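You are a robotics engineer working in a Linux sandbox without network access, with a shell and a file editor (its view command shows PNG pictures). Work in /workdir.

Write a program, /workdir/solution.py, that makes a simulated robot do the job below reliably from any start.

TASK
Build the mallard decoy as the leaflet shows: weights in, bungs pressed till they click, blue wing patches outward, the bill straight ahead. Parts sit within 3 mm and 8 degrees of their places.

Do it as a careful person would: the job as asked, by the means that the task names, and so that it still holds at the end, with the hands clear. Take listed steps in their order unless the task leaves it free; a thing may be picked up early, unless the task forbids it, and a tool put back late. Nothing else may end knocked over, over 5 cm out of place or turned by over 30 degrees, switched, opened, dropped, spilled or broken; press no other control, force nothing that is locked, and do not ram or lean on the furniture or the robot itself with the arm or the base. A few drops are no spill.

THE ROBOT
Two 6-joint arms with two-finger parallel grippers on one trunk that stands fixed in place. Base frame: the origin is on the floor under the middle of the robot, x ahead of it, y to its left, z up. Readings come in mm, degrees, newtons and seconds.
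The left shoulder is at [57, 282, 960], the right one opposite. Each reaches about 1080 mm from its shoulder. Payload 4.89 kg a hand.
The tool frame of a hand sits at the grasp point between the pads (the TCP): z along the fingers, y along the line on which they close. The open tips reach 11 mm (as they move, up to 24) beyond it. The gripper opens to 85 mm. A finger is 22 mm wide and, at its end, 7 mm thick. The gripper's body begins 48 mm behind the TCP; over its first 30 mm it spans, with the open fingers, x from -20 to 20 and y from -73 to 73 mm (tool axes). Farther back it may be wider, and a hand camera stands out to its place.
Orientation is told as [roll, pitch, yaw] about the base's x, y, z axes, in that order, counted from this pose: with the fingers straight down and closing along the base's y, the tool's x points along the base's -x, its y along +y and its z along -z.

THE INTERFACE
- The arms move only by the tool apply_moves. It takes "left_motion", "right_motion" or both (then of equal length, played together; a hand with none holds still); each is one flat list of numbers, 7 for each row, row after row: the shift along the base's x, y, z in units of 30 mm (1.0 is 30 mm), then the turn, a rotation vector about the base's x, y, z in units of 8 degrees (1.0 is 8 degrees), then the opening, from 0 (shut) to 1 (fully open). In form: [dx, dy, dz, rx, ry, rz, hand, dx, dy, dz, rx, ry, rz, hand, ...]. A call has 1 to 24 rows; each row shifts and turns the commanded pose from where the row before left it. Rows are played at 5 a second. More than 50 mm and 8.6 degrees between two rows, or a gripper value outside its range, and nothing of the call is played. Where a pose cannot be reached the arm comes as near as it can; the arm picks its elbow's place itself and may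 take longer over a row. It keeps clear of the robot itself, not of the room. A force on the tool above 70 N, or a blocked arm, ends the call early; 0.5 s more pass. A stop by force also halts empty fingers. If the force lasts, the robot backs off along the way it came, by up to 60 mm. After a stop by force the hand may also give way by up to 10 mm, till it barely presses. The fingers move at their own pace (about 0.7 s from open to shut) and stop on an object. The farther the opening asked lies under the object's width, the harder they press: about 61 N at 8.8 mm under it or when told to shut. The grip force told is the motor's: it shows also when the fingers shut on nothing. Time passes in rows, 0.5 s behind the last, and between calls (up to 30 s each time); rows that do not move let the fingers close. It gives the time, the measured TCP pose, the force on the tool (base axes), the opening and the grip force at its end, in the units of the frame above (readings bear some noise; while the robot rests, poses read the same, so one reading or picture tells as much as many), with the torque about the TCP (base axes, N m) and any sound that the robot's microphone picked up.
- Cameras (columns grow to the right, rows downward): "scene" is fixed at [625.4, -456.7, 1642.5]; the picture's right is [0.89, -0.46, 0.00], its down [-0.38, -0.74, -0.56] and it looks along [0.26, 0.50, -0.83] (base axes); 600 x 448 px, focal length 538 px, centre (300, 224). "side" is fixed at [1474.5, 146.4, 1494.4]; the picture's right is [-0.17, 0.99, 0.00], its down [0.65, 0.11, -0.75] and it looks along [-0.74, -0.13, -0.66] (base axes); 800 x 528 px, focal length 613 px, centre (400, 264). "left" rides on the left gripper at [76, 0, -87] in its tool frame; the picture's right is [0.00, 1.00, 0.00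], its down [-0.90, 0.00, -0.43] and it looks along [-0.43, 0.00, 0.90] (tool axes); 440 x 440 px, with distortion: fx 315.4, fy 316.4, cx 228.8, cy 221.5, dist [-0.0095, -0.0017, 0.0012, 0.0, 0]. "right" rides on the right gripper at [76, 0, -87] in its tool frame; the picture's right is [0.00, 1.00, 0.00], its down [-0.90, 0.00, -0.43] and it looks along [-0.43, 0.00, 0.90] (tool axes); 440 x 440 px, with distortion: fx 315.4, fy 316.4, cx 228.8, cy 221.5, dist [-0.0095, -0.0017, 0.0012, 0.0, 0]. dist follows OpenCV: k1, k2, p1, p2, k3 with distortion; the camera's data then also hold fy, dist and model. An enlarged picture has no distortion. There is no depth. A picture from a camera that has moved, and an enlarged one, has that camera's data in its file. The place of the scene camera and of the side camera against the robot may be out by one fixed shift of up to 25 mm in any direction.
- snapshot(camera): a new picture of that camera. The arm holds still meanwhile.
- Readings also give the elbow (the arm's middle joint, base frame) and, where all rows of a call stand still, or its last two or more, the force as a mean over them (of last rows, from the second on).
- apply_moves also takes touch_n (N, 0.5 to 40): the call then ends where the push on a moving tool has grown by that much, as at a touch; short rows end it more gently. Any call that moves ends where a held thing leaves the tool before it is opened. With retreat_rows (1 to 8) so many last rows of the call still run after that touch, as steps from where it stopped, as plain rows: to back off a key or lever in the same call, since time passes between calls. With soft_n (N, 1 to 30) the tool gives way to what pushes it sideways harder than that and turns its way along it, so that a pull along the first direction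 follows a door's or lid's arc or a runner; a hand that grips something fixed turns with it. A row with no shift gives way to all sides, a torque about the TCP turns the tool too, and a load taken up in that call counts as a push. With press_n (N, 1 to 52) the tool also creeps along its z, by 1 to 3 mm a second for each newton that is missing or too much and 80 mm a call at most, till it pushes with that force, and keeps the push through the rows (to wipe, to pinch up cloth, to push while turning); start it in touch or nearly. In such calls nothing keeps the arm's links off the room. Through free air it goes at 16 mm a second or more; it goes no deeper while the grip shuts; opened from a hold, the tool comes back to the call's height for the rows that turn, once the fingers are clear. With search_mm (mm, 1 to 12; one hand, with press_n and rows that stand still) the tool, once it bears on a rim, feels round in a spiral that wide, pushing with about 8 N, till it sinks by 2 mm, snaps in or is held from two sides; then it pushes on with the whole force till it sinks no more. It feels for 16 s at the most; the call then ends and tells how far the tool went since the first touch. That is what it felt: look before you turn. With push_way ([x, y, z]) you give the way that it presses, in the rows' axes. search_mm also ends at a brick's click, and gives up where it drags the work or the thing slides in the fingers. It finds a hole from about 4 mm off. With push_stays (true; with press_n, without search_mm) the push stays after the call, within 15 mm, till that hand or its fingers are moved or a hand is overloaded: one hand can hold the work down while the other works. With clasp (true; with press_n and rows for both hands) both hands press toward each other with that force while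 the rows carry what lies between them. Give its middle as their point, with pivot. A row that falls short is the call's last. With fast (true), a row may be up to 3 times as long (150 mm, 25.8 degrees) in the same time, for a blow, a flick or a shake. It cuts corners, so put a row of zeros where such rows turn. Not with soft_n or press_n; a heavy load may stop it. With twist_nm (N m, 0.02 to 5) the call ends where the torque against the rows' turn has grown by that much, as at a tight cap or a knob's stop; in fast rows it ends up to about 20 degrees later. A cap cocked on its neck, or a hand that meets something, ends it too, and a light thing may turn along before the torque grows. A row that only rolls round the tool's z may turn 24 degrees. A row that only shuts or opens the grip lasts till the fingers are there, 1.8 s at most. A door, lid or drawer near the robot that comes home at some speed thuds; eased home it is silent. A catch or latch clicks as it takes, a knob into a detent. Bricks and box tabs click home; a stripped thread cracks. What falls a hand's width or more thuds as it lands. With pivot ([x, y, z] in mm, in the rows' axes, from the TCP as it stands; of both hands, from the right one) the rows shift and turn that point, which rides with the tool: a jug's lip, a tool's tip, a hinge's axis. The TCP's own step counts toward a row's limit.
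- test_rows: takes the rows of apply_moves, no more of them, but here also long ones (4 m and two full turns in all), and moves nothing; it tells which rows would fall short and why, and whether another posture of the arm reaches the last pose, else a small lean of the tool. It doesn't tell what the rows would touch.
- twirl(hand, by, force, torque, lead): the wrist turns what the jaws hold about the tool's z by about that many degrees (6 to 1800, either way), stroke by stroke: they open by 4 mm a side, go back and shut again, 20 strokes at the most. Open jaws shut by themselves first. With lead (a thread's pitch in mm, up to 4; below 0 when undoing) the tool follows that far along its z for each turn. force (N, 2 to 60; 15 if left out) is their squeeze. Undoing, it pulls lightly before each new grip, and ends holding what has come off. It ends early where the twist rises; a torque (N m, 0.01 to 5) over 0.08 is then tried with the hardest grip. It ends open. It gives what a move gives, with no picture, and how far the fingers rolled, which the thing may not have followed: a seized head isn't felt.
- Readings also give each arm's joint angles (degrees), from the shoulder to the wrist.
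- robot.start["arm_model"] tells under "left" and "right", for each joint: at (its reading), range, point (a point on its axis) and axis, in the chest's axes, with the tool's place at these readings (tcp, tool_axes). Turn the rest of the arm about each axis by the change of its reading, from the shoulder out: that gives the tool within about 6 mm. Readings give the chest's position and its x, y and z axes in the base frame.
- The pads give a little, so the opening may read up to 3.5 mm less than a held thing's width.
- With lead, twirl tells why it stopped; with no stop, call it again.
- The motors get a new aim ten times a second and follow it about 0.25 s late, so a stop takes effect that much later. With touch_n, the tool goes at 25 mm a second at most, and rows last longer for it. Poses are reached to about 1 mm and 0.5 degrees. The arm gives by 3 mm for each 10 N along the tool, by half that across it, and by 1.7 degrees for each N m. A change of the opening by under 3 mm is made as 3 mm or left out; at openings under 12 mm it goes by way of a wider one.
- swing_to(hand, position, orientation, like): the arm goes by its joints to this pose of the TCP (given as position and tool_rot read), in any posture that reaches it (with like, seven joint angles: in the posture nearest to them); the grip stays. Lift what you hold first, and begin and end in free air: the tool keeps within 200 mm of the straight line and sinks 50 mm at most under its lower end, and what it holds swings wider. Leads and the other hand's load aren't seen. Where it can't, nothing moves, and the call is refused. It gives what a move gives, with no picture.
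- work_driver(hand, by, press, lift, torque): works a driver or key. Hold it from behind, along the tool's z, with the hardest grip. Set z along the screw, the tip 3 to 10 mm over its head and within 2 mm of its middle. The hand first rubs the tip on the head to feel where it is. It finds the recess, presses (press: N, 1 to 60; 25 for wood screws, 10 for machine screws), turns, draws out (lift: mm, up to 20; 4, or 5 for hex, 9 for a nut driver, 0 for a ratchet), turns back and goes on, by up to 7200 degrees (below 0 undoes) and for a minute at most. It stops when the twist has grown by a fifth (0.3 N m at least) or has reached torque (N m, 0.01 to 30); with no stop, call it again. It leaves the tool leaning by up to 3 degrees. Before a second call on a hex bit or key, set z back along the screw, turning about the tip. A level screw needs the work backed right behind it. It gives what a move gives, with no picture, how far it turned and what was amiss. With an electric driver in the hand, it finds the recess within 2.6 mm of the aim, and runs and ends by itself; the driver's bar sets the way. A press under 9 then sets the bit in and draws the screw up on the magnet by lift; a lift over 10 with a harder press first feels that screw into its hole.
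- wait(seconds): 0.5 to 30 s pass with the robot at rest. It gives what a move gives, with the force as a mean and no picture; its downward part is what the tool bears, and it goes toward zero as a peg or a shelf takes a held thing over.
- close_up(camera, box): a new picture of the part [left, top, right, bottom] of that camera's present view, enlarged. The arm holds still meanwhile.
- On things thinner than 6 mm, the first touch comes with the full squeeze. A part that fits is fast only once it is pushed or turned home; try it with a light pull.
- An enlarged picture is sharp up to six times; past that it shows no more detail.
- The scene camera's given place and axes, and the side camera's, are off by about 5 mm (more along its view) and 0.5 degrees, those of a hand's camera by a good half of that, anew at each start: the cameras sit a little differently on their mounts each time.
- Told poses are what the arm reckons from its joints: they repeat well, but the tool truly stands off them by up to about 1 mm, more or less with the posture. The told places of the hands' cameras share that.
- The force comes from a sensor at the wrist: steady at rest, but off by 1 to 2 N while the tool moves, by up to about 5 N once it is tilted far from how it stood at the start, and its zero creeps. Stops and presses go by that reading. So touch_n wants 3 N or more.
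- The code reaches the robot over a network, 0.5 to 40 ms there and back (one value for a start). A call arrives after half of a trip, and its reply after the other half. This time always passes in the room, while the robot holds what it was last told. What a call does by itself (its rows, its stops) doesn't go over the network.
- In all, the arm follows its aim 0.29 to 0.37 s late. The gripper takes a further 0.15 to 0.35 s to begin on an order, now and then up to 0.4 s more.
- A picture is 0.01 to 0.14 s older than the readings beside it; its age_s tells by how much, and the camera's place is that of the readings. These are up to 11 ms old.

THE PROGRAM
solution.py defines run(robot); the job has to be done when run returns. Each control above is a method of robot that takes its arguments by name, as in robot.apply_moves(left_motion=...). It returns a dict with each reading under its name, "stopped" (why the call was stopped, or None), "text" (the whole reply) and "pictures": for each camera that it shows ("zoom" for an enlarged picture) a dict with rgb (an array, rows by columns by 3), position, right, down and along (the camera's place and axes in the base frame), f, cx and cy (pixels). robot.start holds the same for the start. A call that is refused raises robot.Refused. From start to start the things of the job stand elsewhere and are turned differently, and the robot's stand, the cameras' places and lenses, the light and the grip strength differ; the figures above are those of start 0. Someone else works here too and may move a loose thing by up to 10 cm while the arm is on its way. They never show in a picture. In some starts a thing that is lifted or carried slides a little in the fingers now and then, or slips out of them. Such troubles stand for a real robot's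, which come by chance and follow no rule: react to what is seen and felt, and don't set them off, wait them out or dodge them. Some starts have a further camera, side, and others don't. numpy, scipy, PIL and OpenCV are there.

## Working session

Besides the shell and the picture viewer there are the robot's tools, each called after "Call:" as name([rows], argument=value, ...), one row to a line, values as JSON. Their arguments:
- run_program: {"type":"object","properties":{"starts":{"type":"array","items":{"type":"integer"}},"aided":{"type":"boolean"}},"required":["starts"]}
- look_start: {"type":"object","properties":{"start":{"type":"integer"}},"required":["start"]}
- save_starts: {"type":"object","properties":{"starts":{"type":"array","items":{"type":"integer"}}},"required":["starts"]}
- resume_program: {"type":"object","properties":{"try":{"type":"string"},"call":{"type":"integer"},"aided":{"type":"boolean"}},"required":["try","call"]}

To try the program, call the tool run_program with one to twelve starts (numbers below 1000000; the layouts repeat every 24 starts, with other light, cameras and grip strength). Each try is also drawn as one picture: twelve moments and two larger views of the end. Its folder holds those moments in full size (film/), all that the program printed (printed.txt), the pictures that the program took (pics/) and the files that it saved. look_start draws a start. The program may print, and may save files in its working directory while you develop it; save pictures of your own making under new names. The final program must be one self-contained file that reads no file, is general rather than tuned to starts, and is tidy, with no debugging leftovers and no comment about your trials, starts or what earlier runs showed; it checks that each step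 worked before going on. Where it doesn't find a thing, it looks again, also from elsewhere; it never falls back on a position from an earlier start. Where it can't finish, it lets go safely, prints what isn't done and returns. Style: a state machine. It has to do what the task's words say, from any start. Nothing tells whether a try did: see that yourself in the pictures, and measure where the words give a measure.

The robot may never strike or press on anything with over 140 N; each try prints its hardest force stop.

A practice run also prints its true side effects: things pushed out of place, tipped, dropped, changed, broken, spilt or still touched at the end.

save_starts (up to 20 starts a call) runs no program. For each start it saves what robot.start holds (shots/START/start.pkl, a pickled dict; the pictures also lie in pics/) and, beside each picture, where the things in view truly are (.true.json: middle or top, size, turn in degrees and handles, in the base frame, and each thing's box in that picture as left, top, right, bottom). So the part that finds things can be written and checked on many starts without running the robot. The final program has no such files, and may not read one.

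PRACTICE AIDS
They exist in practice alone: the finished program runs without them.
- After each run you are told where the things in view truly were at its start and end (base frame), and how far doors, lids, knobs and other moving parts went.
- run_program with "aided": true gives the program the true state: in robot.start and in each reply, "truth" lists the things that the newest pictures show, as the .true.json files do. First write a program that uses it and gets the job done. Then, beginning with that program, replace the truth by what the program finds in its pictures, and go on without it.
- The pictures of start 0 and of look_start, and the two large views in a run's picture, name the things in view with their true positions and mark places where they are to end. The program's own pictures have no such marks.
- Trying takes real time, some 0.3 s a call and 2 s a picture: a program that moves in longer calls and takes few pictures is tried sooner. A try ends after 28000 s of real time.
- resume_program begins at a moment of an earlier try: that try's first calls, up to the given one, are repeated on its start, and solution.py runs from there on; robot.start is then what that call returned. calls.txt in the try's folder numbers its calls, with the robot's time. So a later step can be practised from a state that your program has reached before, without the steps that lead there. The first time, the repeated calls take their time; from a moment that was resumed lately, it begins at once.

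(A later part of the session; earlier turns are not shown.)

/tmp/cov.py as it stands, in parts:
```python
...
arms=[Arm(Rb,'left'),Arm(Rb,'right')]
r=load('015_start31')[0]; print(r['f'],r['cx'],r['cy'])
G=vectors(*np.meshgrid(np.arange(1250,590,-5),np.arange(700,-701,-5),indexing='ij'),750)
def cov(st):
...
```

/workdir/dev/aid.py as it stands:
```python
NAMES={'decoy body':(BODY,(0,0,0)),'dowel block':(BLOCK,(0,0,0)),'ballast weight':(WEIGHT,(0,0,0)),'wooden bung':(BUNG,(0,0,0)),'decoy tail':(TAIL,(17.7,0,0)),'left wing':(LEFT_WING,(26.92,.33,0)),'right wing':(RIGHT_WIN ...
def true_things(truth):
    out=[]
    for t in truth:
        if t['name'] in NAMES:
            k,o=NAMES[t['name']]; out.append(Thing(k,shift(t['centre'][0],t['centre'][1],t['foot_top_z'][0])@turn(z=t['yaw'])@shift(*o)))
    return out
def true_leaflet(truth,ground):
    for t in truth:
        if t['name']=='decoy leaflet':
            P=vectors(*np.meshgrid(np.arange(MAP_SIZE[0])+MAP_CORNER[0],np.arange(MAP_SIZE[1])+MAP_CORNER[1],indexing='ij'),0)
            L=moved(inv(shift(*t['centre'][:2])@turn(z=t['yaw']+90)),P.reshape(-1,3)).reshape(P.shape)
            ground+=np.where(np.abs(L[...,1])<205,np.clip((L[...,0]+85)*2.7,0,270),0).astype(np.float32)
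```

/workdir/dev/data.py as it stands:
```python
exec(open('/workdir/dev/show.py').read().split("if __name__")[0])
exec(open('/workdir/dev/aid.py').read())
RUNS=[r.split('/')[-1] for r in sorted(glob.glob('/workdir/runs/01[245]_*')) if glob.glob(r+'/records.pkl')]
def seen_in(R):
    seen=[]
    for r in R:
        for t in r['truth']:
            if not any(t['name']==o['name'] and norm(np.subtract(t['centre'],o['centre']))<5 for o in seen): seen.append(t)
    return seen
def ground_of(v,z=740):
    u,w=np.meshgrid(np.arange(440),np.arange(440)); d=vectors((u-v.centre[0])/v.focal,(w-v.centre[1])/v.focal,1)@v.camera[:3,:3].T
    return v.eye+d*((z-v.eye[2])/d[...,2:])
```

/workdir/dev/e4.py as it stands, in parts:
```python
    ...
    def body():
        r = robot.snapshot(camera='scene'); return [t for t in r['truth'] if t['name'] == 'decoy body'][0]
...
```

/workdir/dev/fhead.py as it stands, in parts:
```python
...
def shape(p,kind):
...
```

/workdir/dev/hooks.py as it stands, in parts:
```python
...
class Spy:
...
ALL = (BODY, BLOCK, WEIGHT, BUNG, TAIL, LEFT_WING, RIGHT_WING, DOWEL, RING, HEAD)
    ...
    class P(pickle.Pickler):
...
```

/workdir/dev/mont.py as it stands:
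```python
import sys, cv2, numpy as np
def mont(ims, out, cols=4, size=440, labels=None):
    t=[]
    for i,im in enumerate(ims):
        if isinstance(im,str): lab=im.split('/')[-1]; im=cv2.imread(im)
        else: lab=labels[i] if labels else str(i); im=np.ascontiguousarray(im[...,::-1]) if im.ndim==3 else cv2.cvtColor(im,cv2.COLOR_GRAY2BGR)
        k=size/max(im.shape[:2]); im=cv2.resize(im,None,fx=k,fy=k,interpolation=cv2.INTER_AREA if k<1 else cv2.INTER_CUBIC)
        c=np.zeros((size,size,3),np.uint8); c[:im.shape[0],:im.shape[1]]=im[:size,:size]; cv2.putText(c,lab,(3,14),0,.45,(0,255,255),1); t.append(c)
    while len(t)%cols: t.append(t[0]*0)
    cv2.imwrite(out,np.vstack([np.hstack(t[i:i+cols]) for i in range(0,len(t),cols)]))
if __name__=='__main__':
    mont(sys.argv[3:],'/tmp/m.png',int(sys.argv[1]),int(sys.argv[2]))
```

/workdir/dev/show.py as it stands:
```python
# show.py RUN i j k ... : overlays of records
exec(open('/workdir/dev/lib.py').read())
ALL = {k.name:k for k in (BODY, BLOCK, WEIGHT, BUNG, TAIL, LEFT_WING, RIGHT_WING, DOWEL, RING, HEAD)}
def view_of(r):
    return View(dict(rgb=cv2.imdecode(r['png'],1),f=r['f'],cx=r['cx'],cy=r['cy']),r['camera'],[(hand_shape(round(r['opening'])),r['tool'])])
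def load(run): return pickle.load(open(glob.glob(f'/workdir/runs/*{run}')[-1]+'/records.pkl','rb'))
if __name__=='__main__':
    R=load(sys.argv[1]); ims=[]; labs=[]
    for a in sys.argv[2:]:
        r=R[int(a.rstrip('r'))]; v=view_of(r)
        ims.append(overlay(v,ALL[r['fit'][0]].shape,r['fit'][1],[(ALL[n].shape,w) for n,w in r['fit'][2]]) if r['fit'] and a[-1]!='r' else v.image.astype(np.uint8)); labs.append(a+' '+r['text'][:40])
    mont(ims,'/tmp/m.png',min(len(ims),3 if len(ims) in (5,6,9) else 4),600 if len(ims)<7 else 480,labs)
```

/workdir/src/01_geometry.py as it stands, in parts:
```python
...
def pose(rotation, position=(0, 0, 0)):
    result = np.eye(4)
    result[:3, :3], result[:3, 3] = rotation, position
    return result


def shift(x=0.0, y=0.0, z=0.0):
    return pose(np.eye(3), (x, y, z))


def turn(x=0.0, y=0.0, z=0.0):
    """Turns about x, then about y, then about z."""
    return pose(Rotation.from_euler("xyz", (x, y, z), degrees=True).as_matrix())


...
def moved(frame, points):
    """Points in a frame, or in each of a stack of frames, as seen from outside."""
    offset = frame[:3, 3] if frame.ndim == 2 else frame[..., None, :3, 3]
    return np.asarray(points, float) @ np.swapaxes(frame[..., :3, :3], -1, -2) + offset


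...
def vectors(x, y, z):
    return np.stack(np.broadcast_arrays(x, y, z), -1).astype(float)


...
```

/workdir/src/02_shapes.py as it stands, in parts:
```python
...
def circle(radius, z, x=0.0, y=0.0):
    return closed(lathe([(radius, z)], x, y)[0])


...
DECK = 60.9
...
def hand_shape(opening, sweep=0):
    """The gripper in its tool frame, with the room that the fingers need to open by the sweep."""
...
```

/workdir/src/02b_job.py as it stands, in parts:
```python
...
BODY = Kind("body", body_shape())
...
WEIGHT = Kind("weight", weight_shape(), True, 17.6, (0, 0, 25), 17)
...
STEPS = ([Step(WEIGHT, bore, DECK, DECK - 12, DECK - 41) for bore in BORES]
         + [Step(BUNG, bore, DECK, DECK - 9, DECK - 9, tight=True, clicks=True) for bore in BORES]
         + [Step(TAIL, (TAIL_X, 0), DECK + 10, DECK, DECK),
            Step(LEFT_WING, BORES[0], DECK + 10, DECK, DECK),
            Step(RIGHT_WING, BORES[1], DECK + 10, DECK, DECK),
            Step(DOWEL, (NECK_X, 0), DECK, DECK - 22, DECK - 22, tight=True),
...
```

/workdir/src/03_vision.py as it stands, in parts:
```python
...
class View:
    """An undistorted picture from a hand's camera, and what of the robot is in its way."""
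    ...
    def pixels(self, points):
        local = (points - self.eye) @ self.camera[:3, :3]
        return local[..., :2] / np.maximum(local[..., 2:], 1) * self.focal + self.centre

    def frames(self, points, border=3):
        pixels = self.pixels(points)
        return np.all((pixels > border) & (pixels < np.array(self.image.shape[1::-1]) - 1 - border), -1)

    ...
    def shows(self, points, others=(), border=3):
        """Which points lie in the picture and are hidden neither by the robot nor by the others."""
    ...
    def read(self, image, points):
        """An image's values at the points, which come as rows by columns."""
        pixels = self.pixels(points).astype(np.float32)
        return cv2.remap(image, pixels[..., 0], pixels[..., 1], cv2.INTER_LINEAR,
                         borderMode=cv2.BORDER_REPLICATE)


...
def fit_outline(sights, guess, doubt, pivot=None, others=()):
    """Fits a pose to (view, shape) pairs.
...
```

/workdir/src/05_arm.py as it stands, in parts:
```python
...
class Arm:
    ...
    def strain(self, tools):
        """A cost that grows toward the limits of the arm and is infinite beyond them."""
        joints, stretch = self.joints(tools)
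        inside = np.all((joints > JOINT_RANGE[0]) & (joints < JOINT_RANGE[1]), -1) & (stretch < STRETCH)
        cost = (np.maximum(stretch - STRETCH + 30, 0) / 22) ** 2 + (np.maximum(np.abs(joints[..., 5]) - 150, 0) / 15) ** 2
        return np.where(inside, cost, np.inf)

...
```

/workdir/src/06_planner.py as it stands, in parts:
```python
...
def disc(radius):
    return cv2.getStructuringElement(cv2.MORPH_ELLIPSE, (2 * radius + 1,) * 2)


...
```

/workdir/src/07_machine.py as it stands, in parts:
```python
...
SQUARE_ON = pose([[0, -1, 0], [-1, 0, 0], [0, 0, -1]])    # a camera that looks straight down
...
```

View /tmp/m.png

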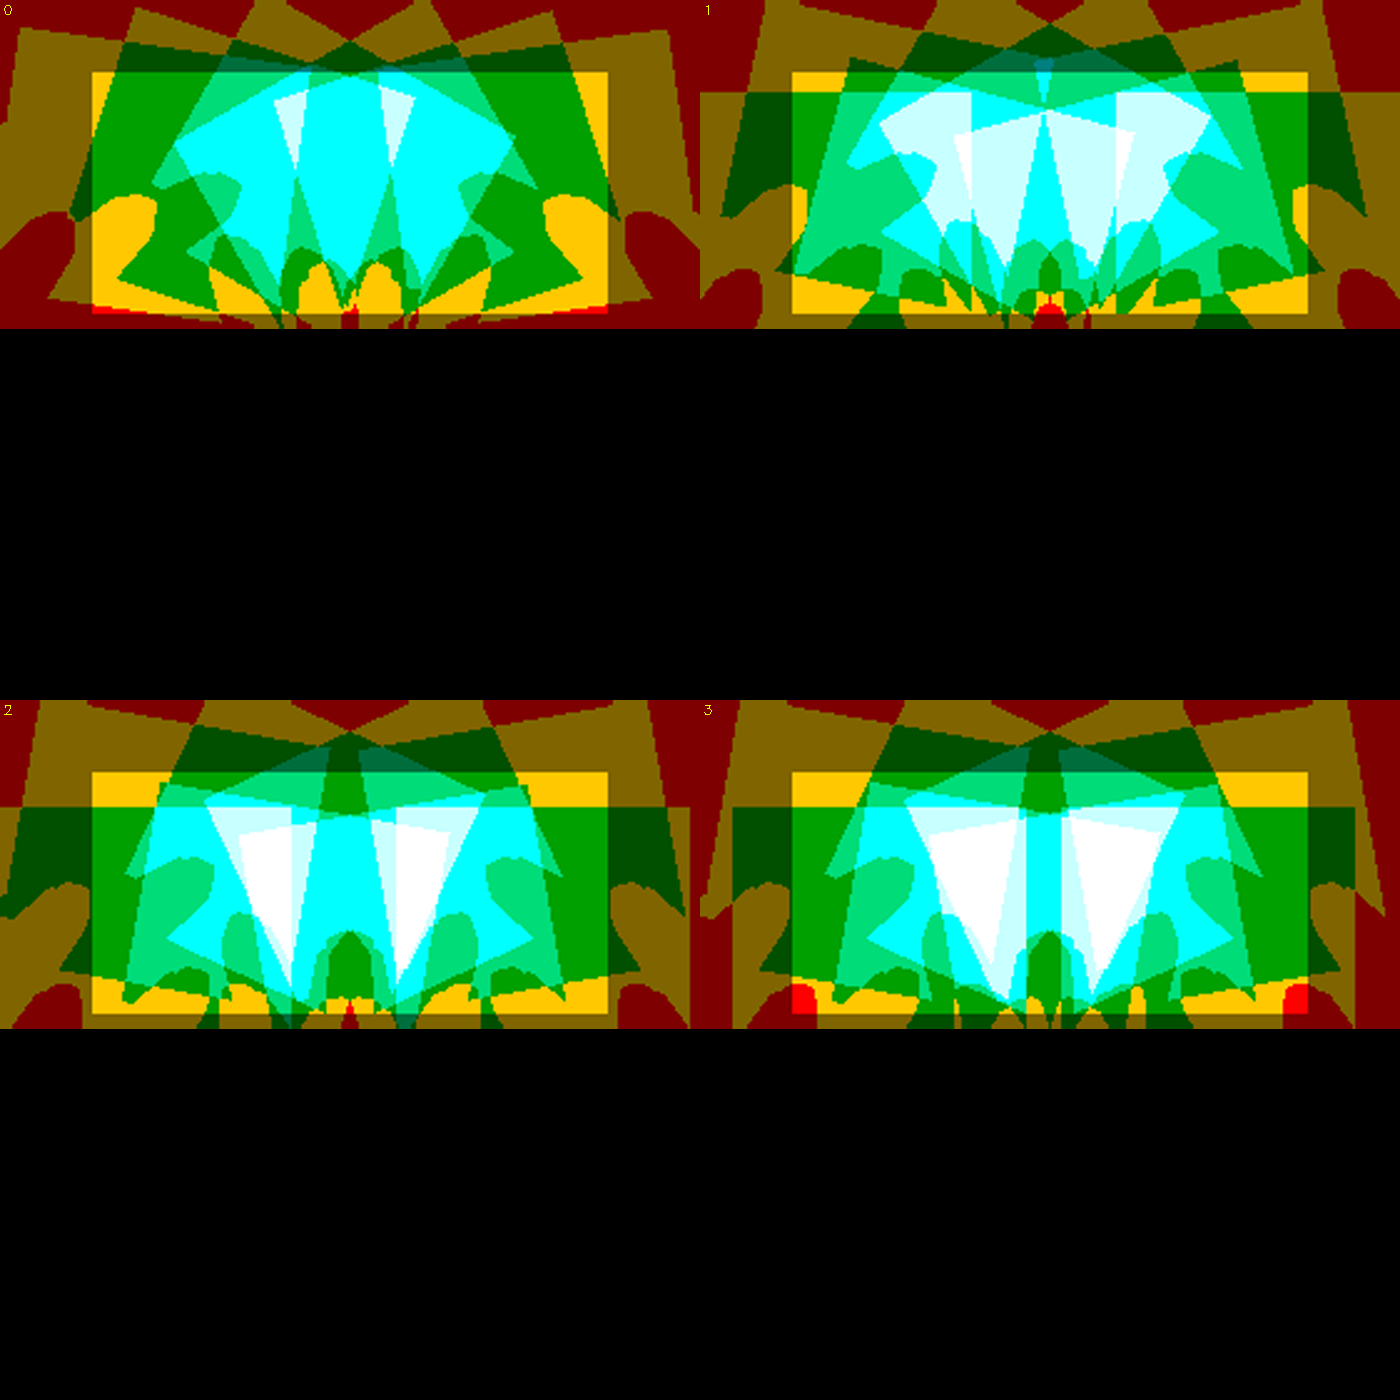

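```bash
cd /workdir; cat > /tmp/cov2.py <<'EOF'
exec(open('/tmp/cov.py').read().split('ims=[')[0])
arm=arms[0]; G2=G[::2,::2]
hs=hand_shape(85); v0=View(dict(rgb=np.zeros((440,440,3)),f=r['f'],cx=r['cx'],cy=r['cy']),shift(z=1000)@SQUARE_ON,[(hs,shift(z=1000)@SQUARE_ON@inv(arm.mount))])
M=cv2.erode(v0.shows(ground_of(v0,0).reshape(-1,3)).reshape(440,440).astype(np.uint8),disc(14))
def one(s):
    x,y,spin,lean=s; cam=shift(x,y,1190)@turn(z=spin)@turn(y=-lean)@SQUARE_ON; tool=cam@inv(arm.mount)
    if not arm.strain(tool)<1.3: return None
    v0.camera=cam; v0.eye=cam[:3,3]; p=np.clip(v0.pixels(G2),0,439).astype(int); m=M[p[...,1],p[...,0]]*(norm(G2-v0.eye,axis=-1)<640); return m+m[:,::-1]
W=np.where((G2[...,0]>620)&(G2[...,0]<1110)&(np.abs(G2[...,1])<520),1,.25)*(G2[...,0]>610)*(G2[...,0]<1200)*(np.abs(G2[...,1])<650)
def val(st):
    c=[one(s) for s in st]
    if any(x is None for x in c): return -1e9
    return (np.array([-5,0,1,1.15,1.2,1.2,1.2,1.2,1.2])[sum(c)]*W).sum()/W.sum()
rng=np.random.default_rng(0); best=np.array([(860,400,-10,0),(860,200,-20,0),(860,60,-30,0),(800,300,-20,-15)],float); b=val(best)
for i in range(12000):
    c=best+np.rint(rng.normal(size=(4,4))*(rng.random((4,1))<.4)*(4,4,1.5,1.2))*(10,10,5,5); x=val(c)
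    if x>b: best,b=c,x
print(b,best); mont([cov([(x,y,1190,s,l) for x,y,s,l in best])],'/tmp/m.png',1,800)
EOF
time OMP_NUM_THREADS=1 python3 /tmp/cov2.py
```

```text
311.6 228.7 222.2
1.0624854351528188 [[760. 460. -15.  10.]
 [830. 330. -10.  10.]
 [860.  20. -60. -15.]
 [830. 220. -75. -20.]]
(np.float64(760.0), np.float64(460.0), 1190, np.float64(-15.0), np.float64(10.0)) 0.0 (array([-22.05,  12.79, 100.04, 142.47,  69.53, 148.42]), np.float64(525.5335378713281))
(np.float64(830.0), np.float64(330.0), 1190, np.float64(-10.0), np.float64(10.0)) 1.19 (array([ -6.56,  22.04,  88.66, 145.05,  80.48, 166.39]), np.float64(584.8588003174079))
(np.float64(860.0), np.float64(20.0), 1190, np.float64(-60.0), np.float64(-15.0)) 0.08 (array([ 13.01,  47.62,  32.16,  86.98,  82.35, 133.49]), np.float64(785.083085509791))
(np.float64(830.0), np.float64(220.0), 1190, np.float64(-75.0), np.float64(-20.0)) 0.0 (array([ -1.68,  36.41,  48.81,  86.48,  84.66, 103.38]), np.float64(744.1262462550407))
[np.float64(0.0), np.float64(0.0), np.float64(0.178), np.float64(0.438), np.float64(0.366)]
real	0m49.540s
user	0m48.294s
sys	0m0.186s
```

```bash
cd /workdir; cat > /tmp/a.py <<'EOF'
exec(open('/workdir/dev/data.py').read())
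ims=[];labs=[]
for run in RUNS[:8]:
    R=load(run); nb=0; body=None; cnt=0
    for i,r in enumerate(R):
        if r['fit'] and r['fit'][0]=='body': body=r['fit'][1]
        if r['text'].startswith('seated') and r['fit'][0]=='weight' and cnt<2:
            v=view_of(r); out=[]; cnt+=1
            tone=np.log(v.image+12)@TONE_AXES
            for st in STEPS[:2]:
                seat=body@st.seat(); P=moved(seat,np.concatenate([circle(q,30) for q in (2,4,6)])); P=P[v.shows(P,[(BODY.shape,body)])]
                Q=moved(body@st.seat(DECK),circle(13,0)); Q=Q[v.shows(Q)]
                if len(P)>10 and len(Q)>5:
                    d=np.median(v.read(tone,P[None])[0],0)-np.median(v.read(tone,Q[None])[0],0); f=fit_outline([(v,WEIGHT.shape)],seat,(.7,.7,1.5,1,1,0),None,[(BODY.shape,body)])
                    out.append(f'n{len(P)} {d} {d[1]-d[0]:.2f} sup {f.support:.2f}')
                else: out.append('-')
            print(run,i,cnt,out); ims.append(v.image.astype(np.uint8)); labs.append(f'{run} {cnt}')
mont(ims[:12],'/tmp/m.png',4,400,labs)
EOF
OMP_NUM_THREADS=1 python3 /tmp/a.py
```

```text
014_start0 15 1 ['n103 [-0.11  0.12 -0.01] 0.23 sup 0.51', 'n89 [ 0.1  -0.24 -0.89] -0.34 sup 0.11']
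014_start0 25 2 ['-', 'n105 [-0.09  0.1   0.07] 0.19 sup 0.55']
014_start1 15 1 ['n85 [-0.08  0.08 -0.01] 0.16 sup 0.53', 'n112 [ 0.12 -0.23 -1.19] -0.35 sup 0.29']
014_start1 25 2 ['n24 [-0.08  0.08 -0.11] 0.16 sup 1.00', 'n70 [-0.07  0.07 -0.04] 0.14 sup 0.74']
014_start2 15 1 ['n94 [-0.05  0.02 -0.28] 0.07 sup 0.61', 'n123 [ 0.11 -0.17 -1.39] -0.28 sup 0.32']
014_start2 25 2 ['n87 [-0.06  0.03 -0.16] 0.09 sup 0.57', 'n103 [-0.04  0.02 -0.25] 0.06 sup 0.52']
014_start3 15 1 ['n85 [-0.1   0.11 -0.12] 0.21 sup 0.62', 'n112 [ 0.13 -0.21 -1.39] -0.34 sup 0.35']
014_start3 25 2 ['n22 [-0.06  0.07 -0.31] 0.13 sup 0.77', 'n100 [-0.08  0.09 -0.1 ] 0.17 sup 0.55']
```

View /tmp/m.png

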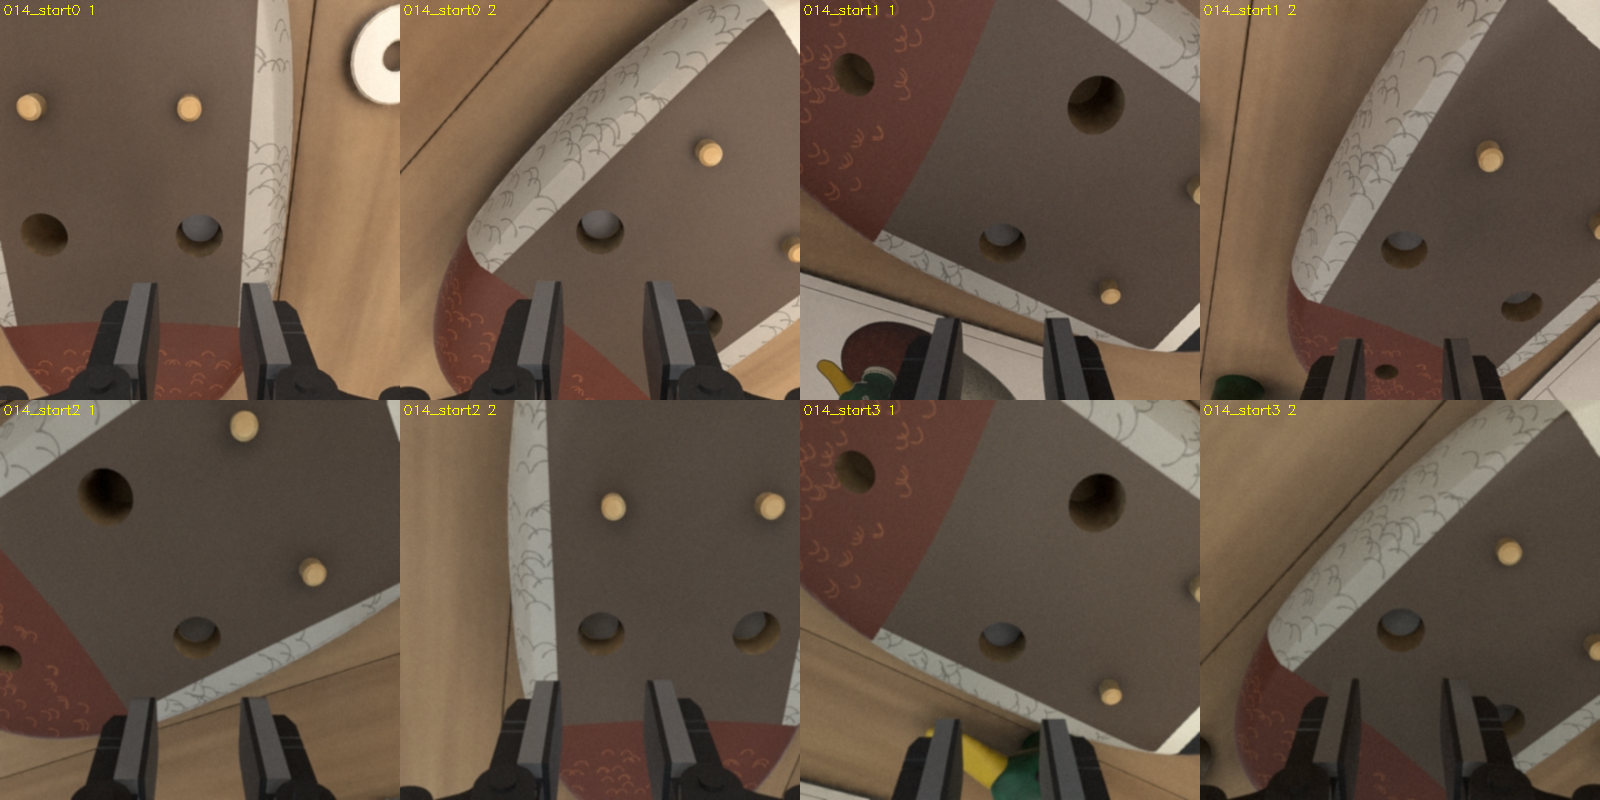

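```bash
cd /workdir; cat > /tmp/a.py <<'EOF'
exec(open('/workdir/dev/data.py').read())
for run in RUNS:
    R=load(run); S=[r for r in R if r['text'].startswith('survey')][:6]
    T=true_things(seen_in(S)); V=[view_of(r) for r in S]; b=[t for t in T if t.kind is BODY][0]
    out=[]
    for VV in (V,V[:3],V[3:]):
        f=fit_outline([(v,BODY.shape) for v in VV],shift(1,1,2)@b.pose,(3,3,4,.1,.1,1.5)); out.append(f'{f.support:.2f} z{f.pose[2,3]-740:.1f}')
    zs=[]
    if run.startswith('014'):
      for r in [r for r in R if r['fit'] and r['fit'][0]=='body'][:12]:
        f=fit_outline([(view_of(r),BODY.shape)],shift(z=1.5)@r['fit'][1],(1.5,1.5,2,.1,.1,.5),r['fit'][1]@shift(z=DECK),[(ALL[n].shape,w) for n,w in r['fit'][2]]); zs.append(f.pose[2,3]-740)
    print(run,out,np.array(zs))
EOF
OMP_NUM_THREADS=1 python3 /tmp/a.py; python3 dev/mont.py 2 800 $(ls shots/*/pics/000_side.png | head -4)
```

```text
012_start14 ['0.85 z-0.4', '0.98 z-0.3', '0.90 z-0.8'] []
012_start4 ['0.91 z-0.1', '0.96 z-1.0', '0.89 z-0.1'] []
012_start5 ['0.95 z-0.8', '0.96 z-0.9', '0.94 z-0.7'] []
012_start9 ['0.83 z-2.9', '0.93 z-0.6', '0.91 z-1.3'] []
014_start0 ['0.82 z-0.7', '0.97 z-0.8', '0.89 z-0.7'] [ 0.05 -0.16  0.11 -0.03 -0.28  0.34  0.05 -0.2   0.07 -0.03 -0.06  0.15]
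014_start1 ['0.92 z1.8', '0.95 z0.1', '0.96 z1.0'] [1.25 1.5  1.63 1.53 1.25 1.57 1.33 1.39 1.26 1.31 1.39 1.48]
014_start2 ['0.90 z-0.0', '0.91 z-0.1', '0.89 z-0.4'] [ 0.16  0.02 -0.03  0.12  0.19  0.52  0.29  0.34  0.15  0.05  0.13  0.07]
014_start3 ['0.70 z-0.8', '0.93 z-1.9', '0.89 z-2.0'] [-0.35 -0.04  0.13  0.08 -0.29  0.16 -0.02 -0.19 -0.37  0.04  0.05 -0.15]
015_start30 ['0.91 z-0.6', '0.95 z-0.5', '0.93 z-2.2'] []
015_start31 ['0.87 z0.3', '0.93 z0.2', '0.89 z-0.6'] []
015_start32 ['0.93 z-0.4', '0.98 z-0.1', '0.92 z-1.7'] []
015_start34 ['0.69 z2.3', '0.93 z0.1', '0.87 z-0.6'] []
015_start35 ['0.93 z0.2', '0.95 z-0.2', '0.93 z0.2'] []
015_start36 ['0.94 z-0.0', '0.96 z-0.1', '0.94 z-0.9'] []
015_start37 ['0.72 z-0.4', '0.95 z-0.1', '0.93 z-1.7'] []
015_start39 ['0.95 z-0.4', '0.96 z-0.2', '0.94 z-0.9'] []
015_start40 ['0.93 z-1.2', '0.96 z-2.3', '0.92 z-1.1'] []
015_start41 ['0.64 z1.0', '0.93 z0.4', '0.81 z0.4'] []
015_start42 ['0.93 z-1.1', '0.96 z0.4', '0.92 z-0.7'] []
015_start43 ['0.94 z-1.4', '0.95 z-0.9', '0.92 z-1.1'] []
```

View /tmp/m.png

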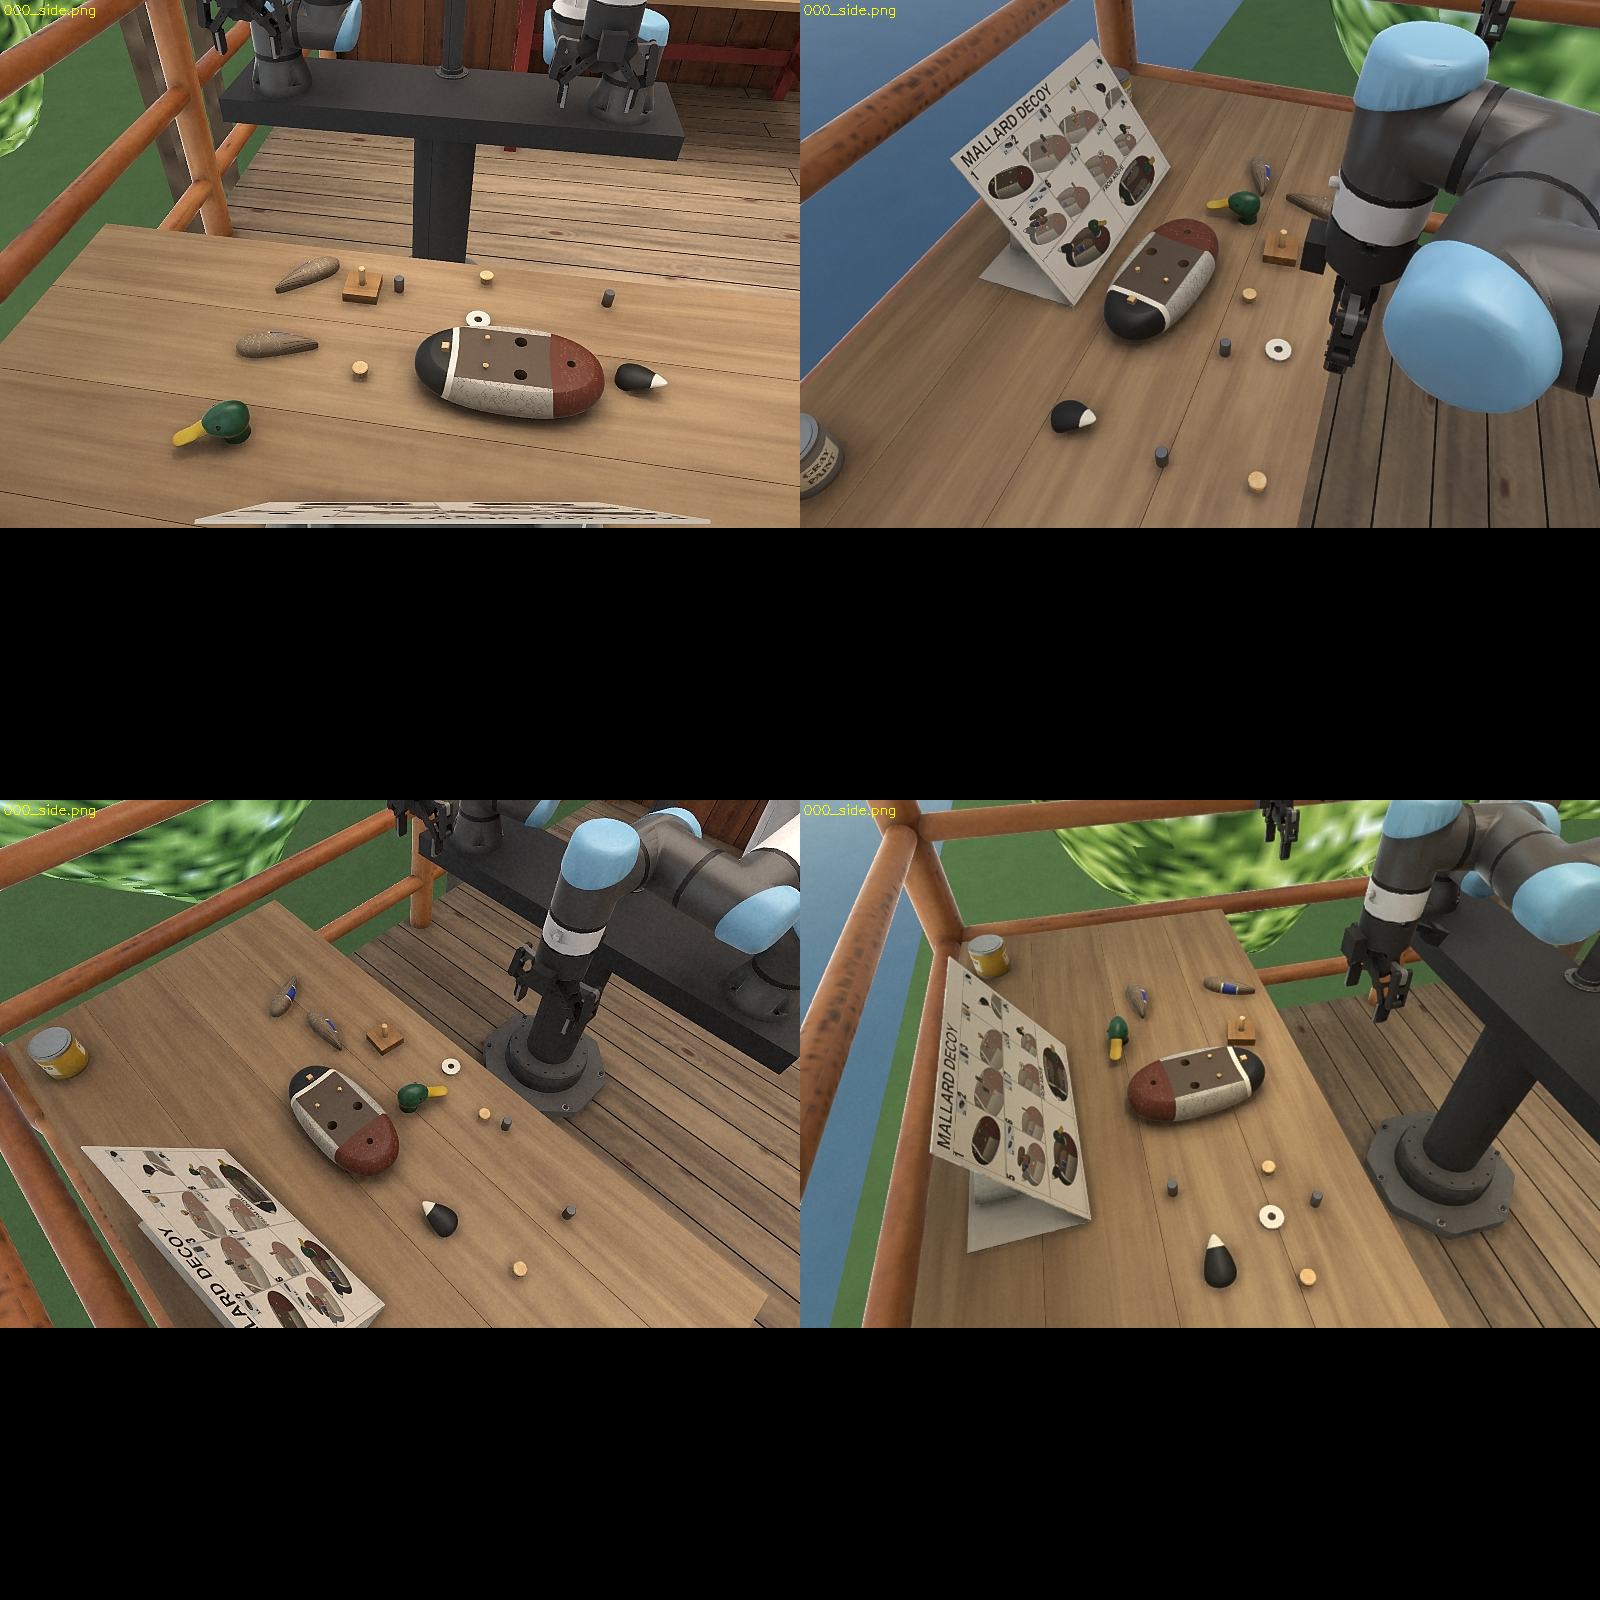

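```bash
cd /workdir; cat > /tmp/a.py <<'EOF'
exec(open('/workdir/dev/data.py').read())
ims=[];labs=[]
G=vectors(*np.meshgrid(np.arange(1300,500,-2),np.arange(900,-901,-2),indexing='ij'),740)
for run in RUNS[::2][:8]:
    R=load(run); S=[r for r in R if r['text'].startswith('survey')][:6]; V=[view_of(r) for r in S]
    im=np.zeros(G.shape,np.uint8)
    for i in (2,5,1,4,0,3):
        m=V[i].shows(G.reshape(-1,3)).reshape(G.shape[:2]); im[m]=V[i].read(V[i].image,G)[m]
    for y in (-700,-600,600,700): im[:,(900-y)//2]=(0,255,255)
    for x in (600,1200): im[(1300-x)//2]=(0,255,255)
    ims.append(im)
cv2.imwrite('/tmp/m.png',np.vstack([np.hstack(ims[i:i+2]) for i in range(0,8,2)])[...,::-1])
EOF
OMP_NUM_THREADS=1 python3 /tmp/a.py
```

```text
(no output)
```

View /tmp/m.png

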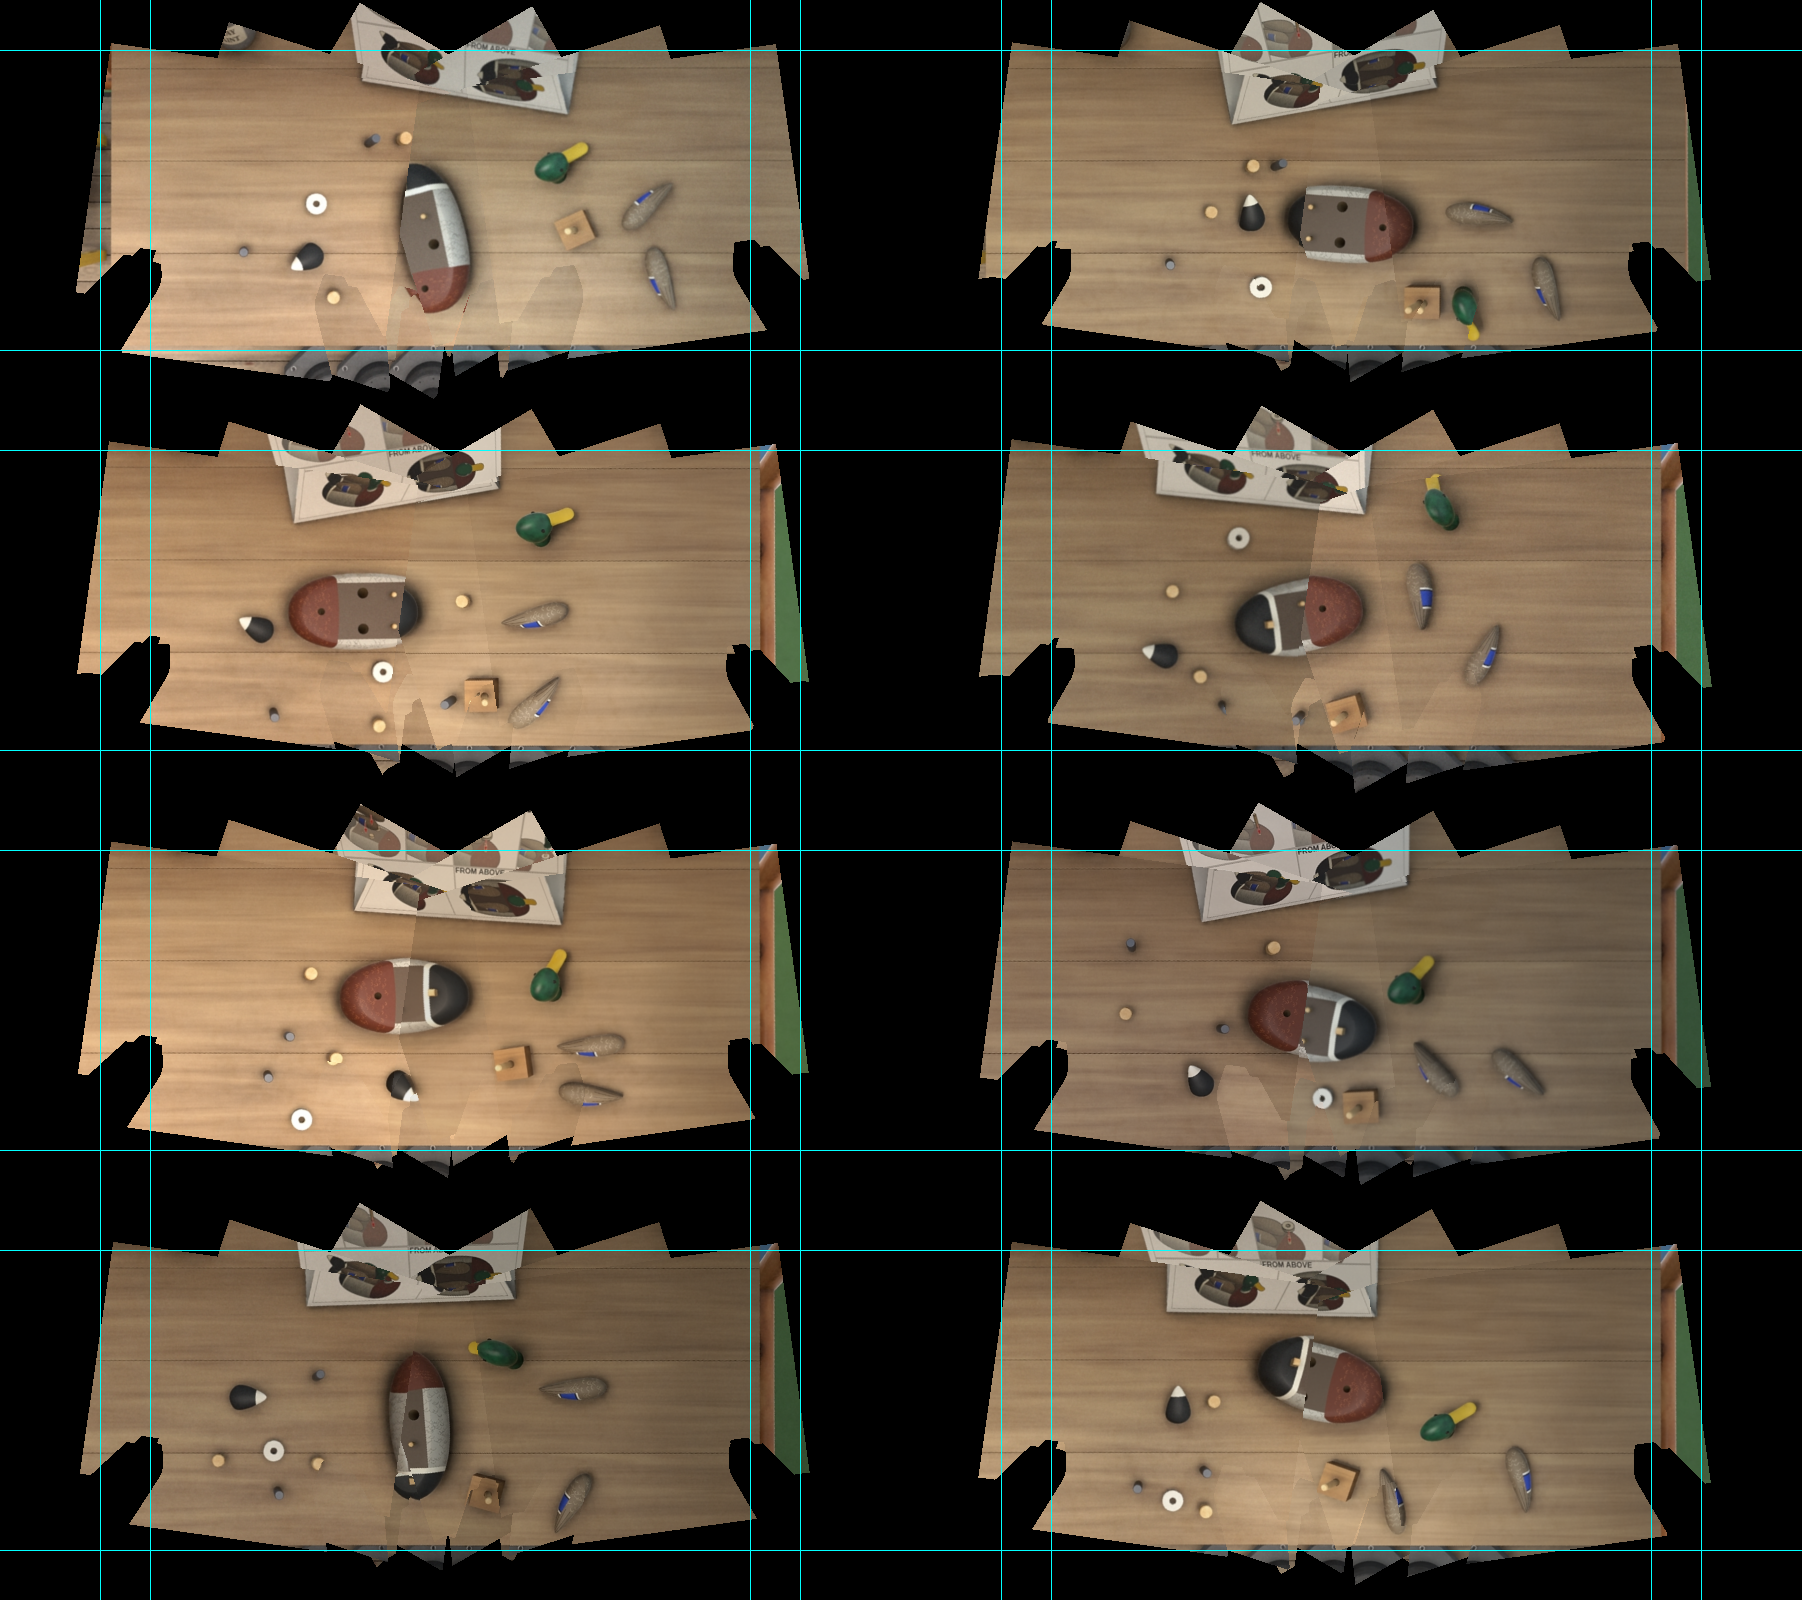

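```bash
cd /workdir; cat > /tmp/a.py <<'EOF'
exec(open('/workdir/dev/data.py').read())
ims=[];labs=[]
for n in range(20):
    S=pickle.load(open(f'/workdir/shots/{n}/start.pkl','rb'))
    for c in ('scene','side'):
        p=S['pictures'].get(c)
        if not p: continue
        v=View(p,pose(np.transpose([p['right'],p['down'],p['along']]),p['position'])); im=np.ascontiguousarray(p['rgb']).copy()
        L=vectors(np.arange(200,1400,25),-680,1050)
        if v.frames(L).mean()<.45: continue
        for y,z,col in ((-620,740,(255,255,255)),(-680,700,(0,255,255)),(-680,1050,(0,255,0)),(-680,1150,(255,0,255))):
            for u in v.pixels(vectors(np.arange(200,1400,25),y,z)): cv2.circle(im,tuple(int(a) for a in u),2,col,-1)
        ims.append(im); labs.append(f'{n} {c} {np.round(p["position"])}')
print(len(ims)); mont(ims[:9],'/tmp/m.png',3,640,labs)
EOF
OMP_NUM_THREADS=1 python3 /tmp/a.py
```

```text
11
```

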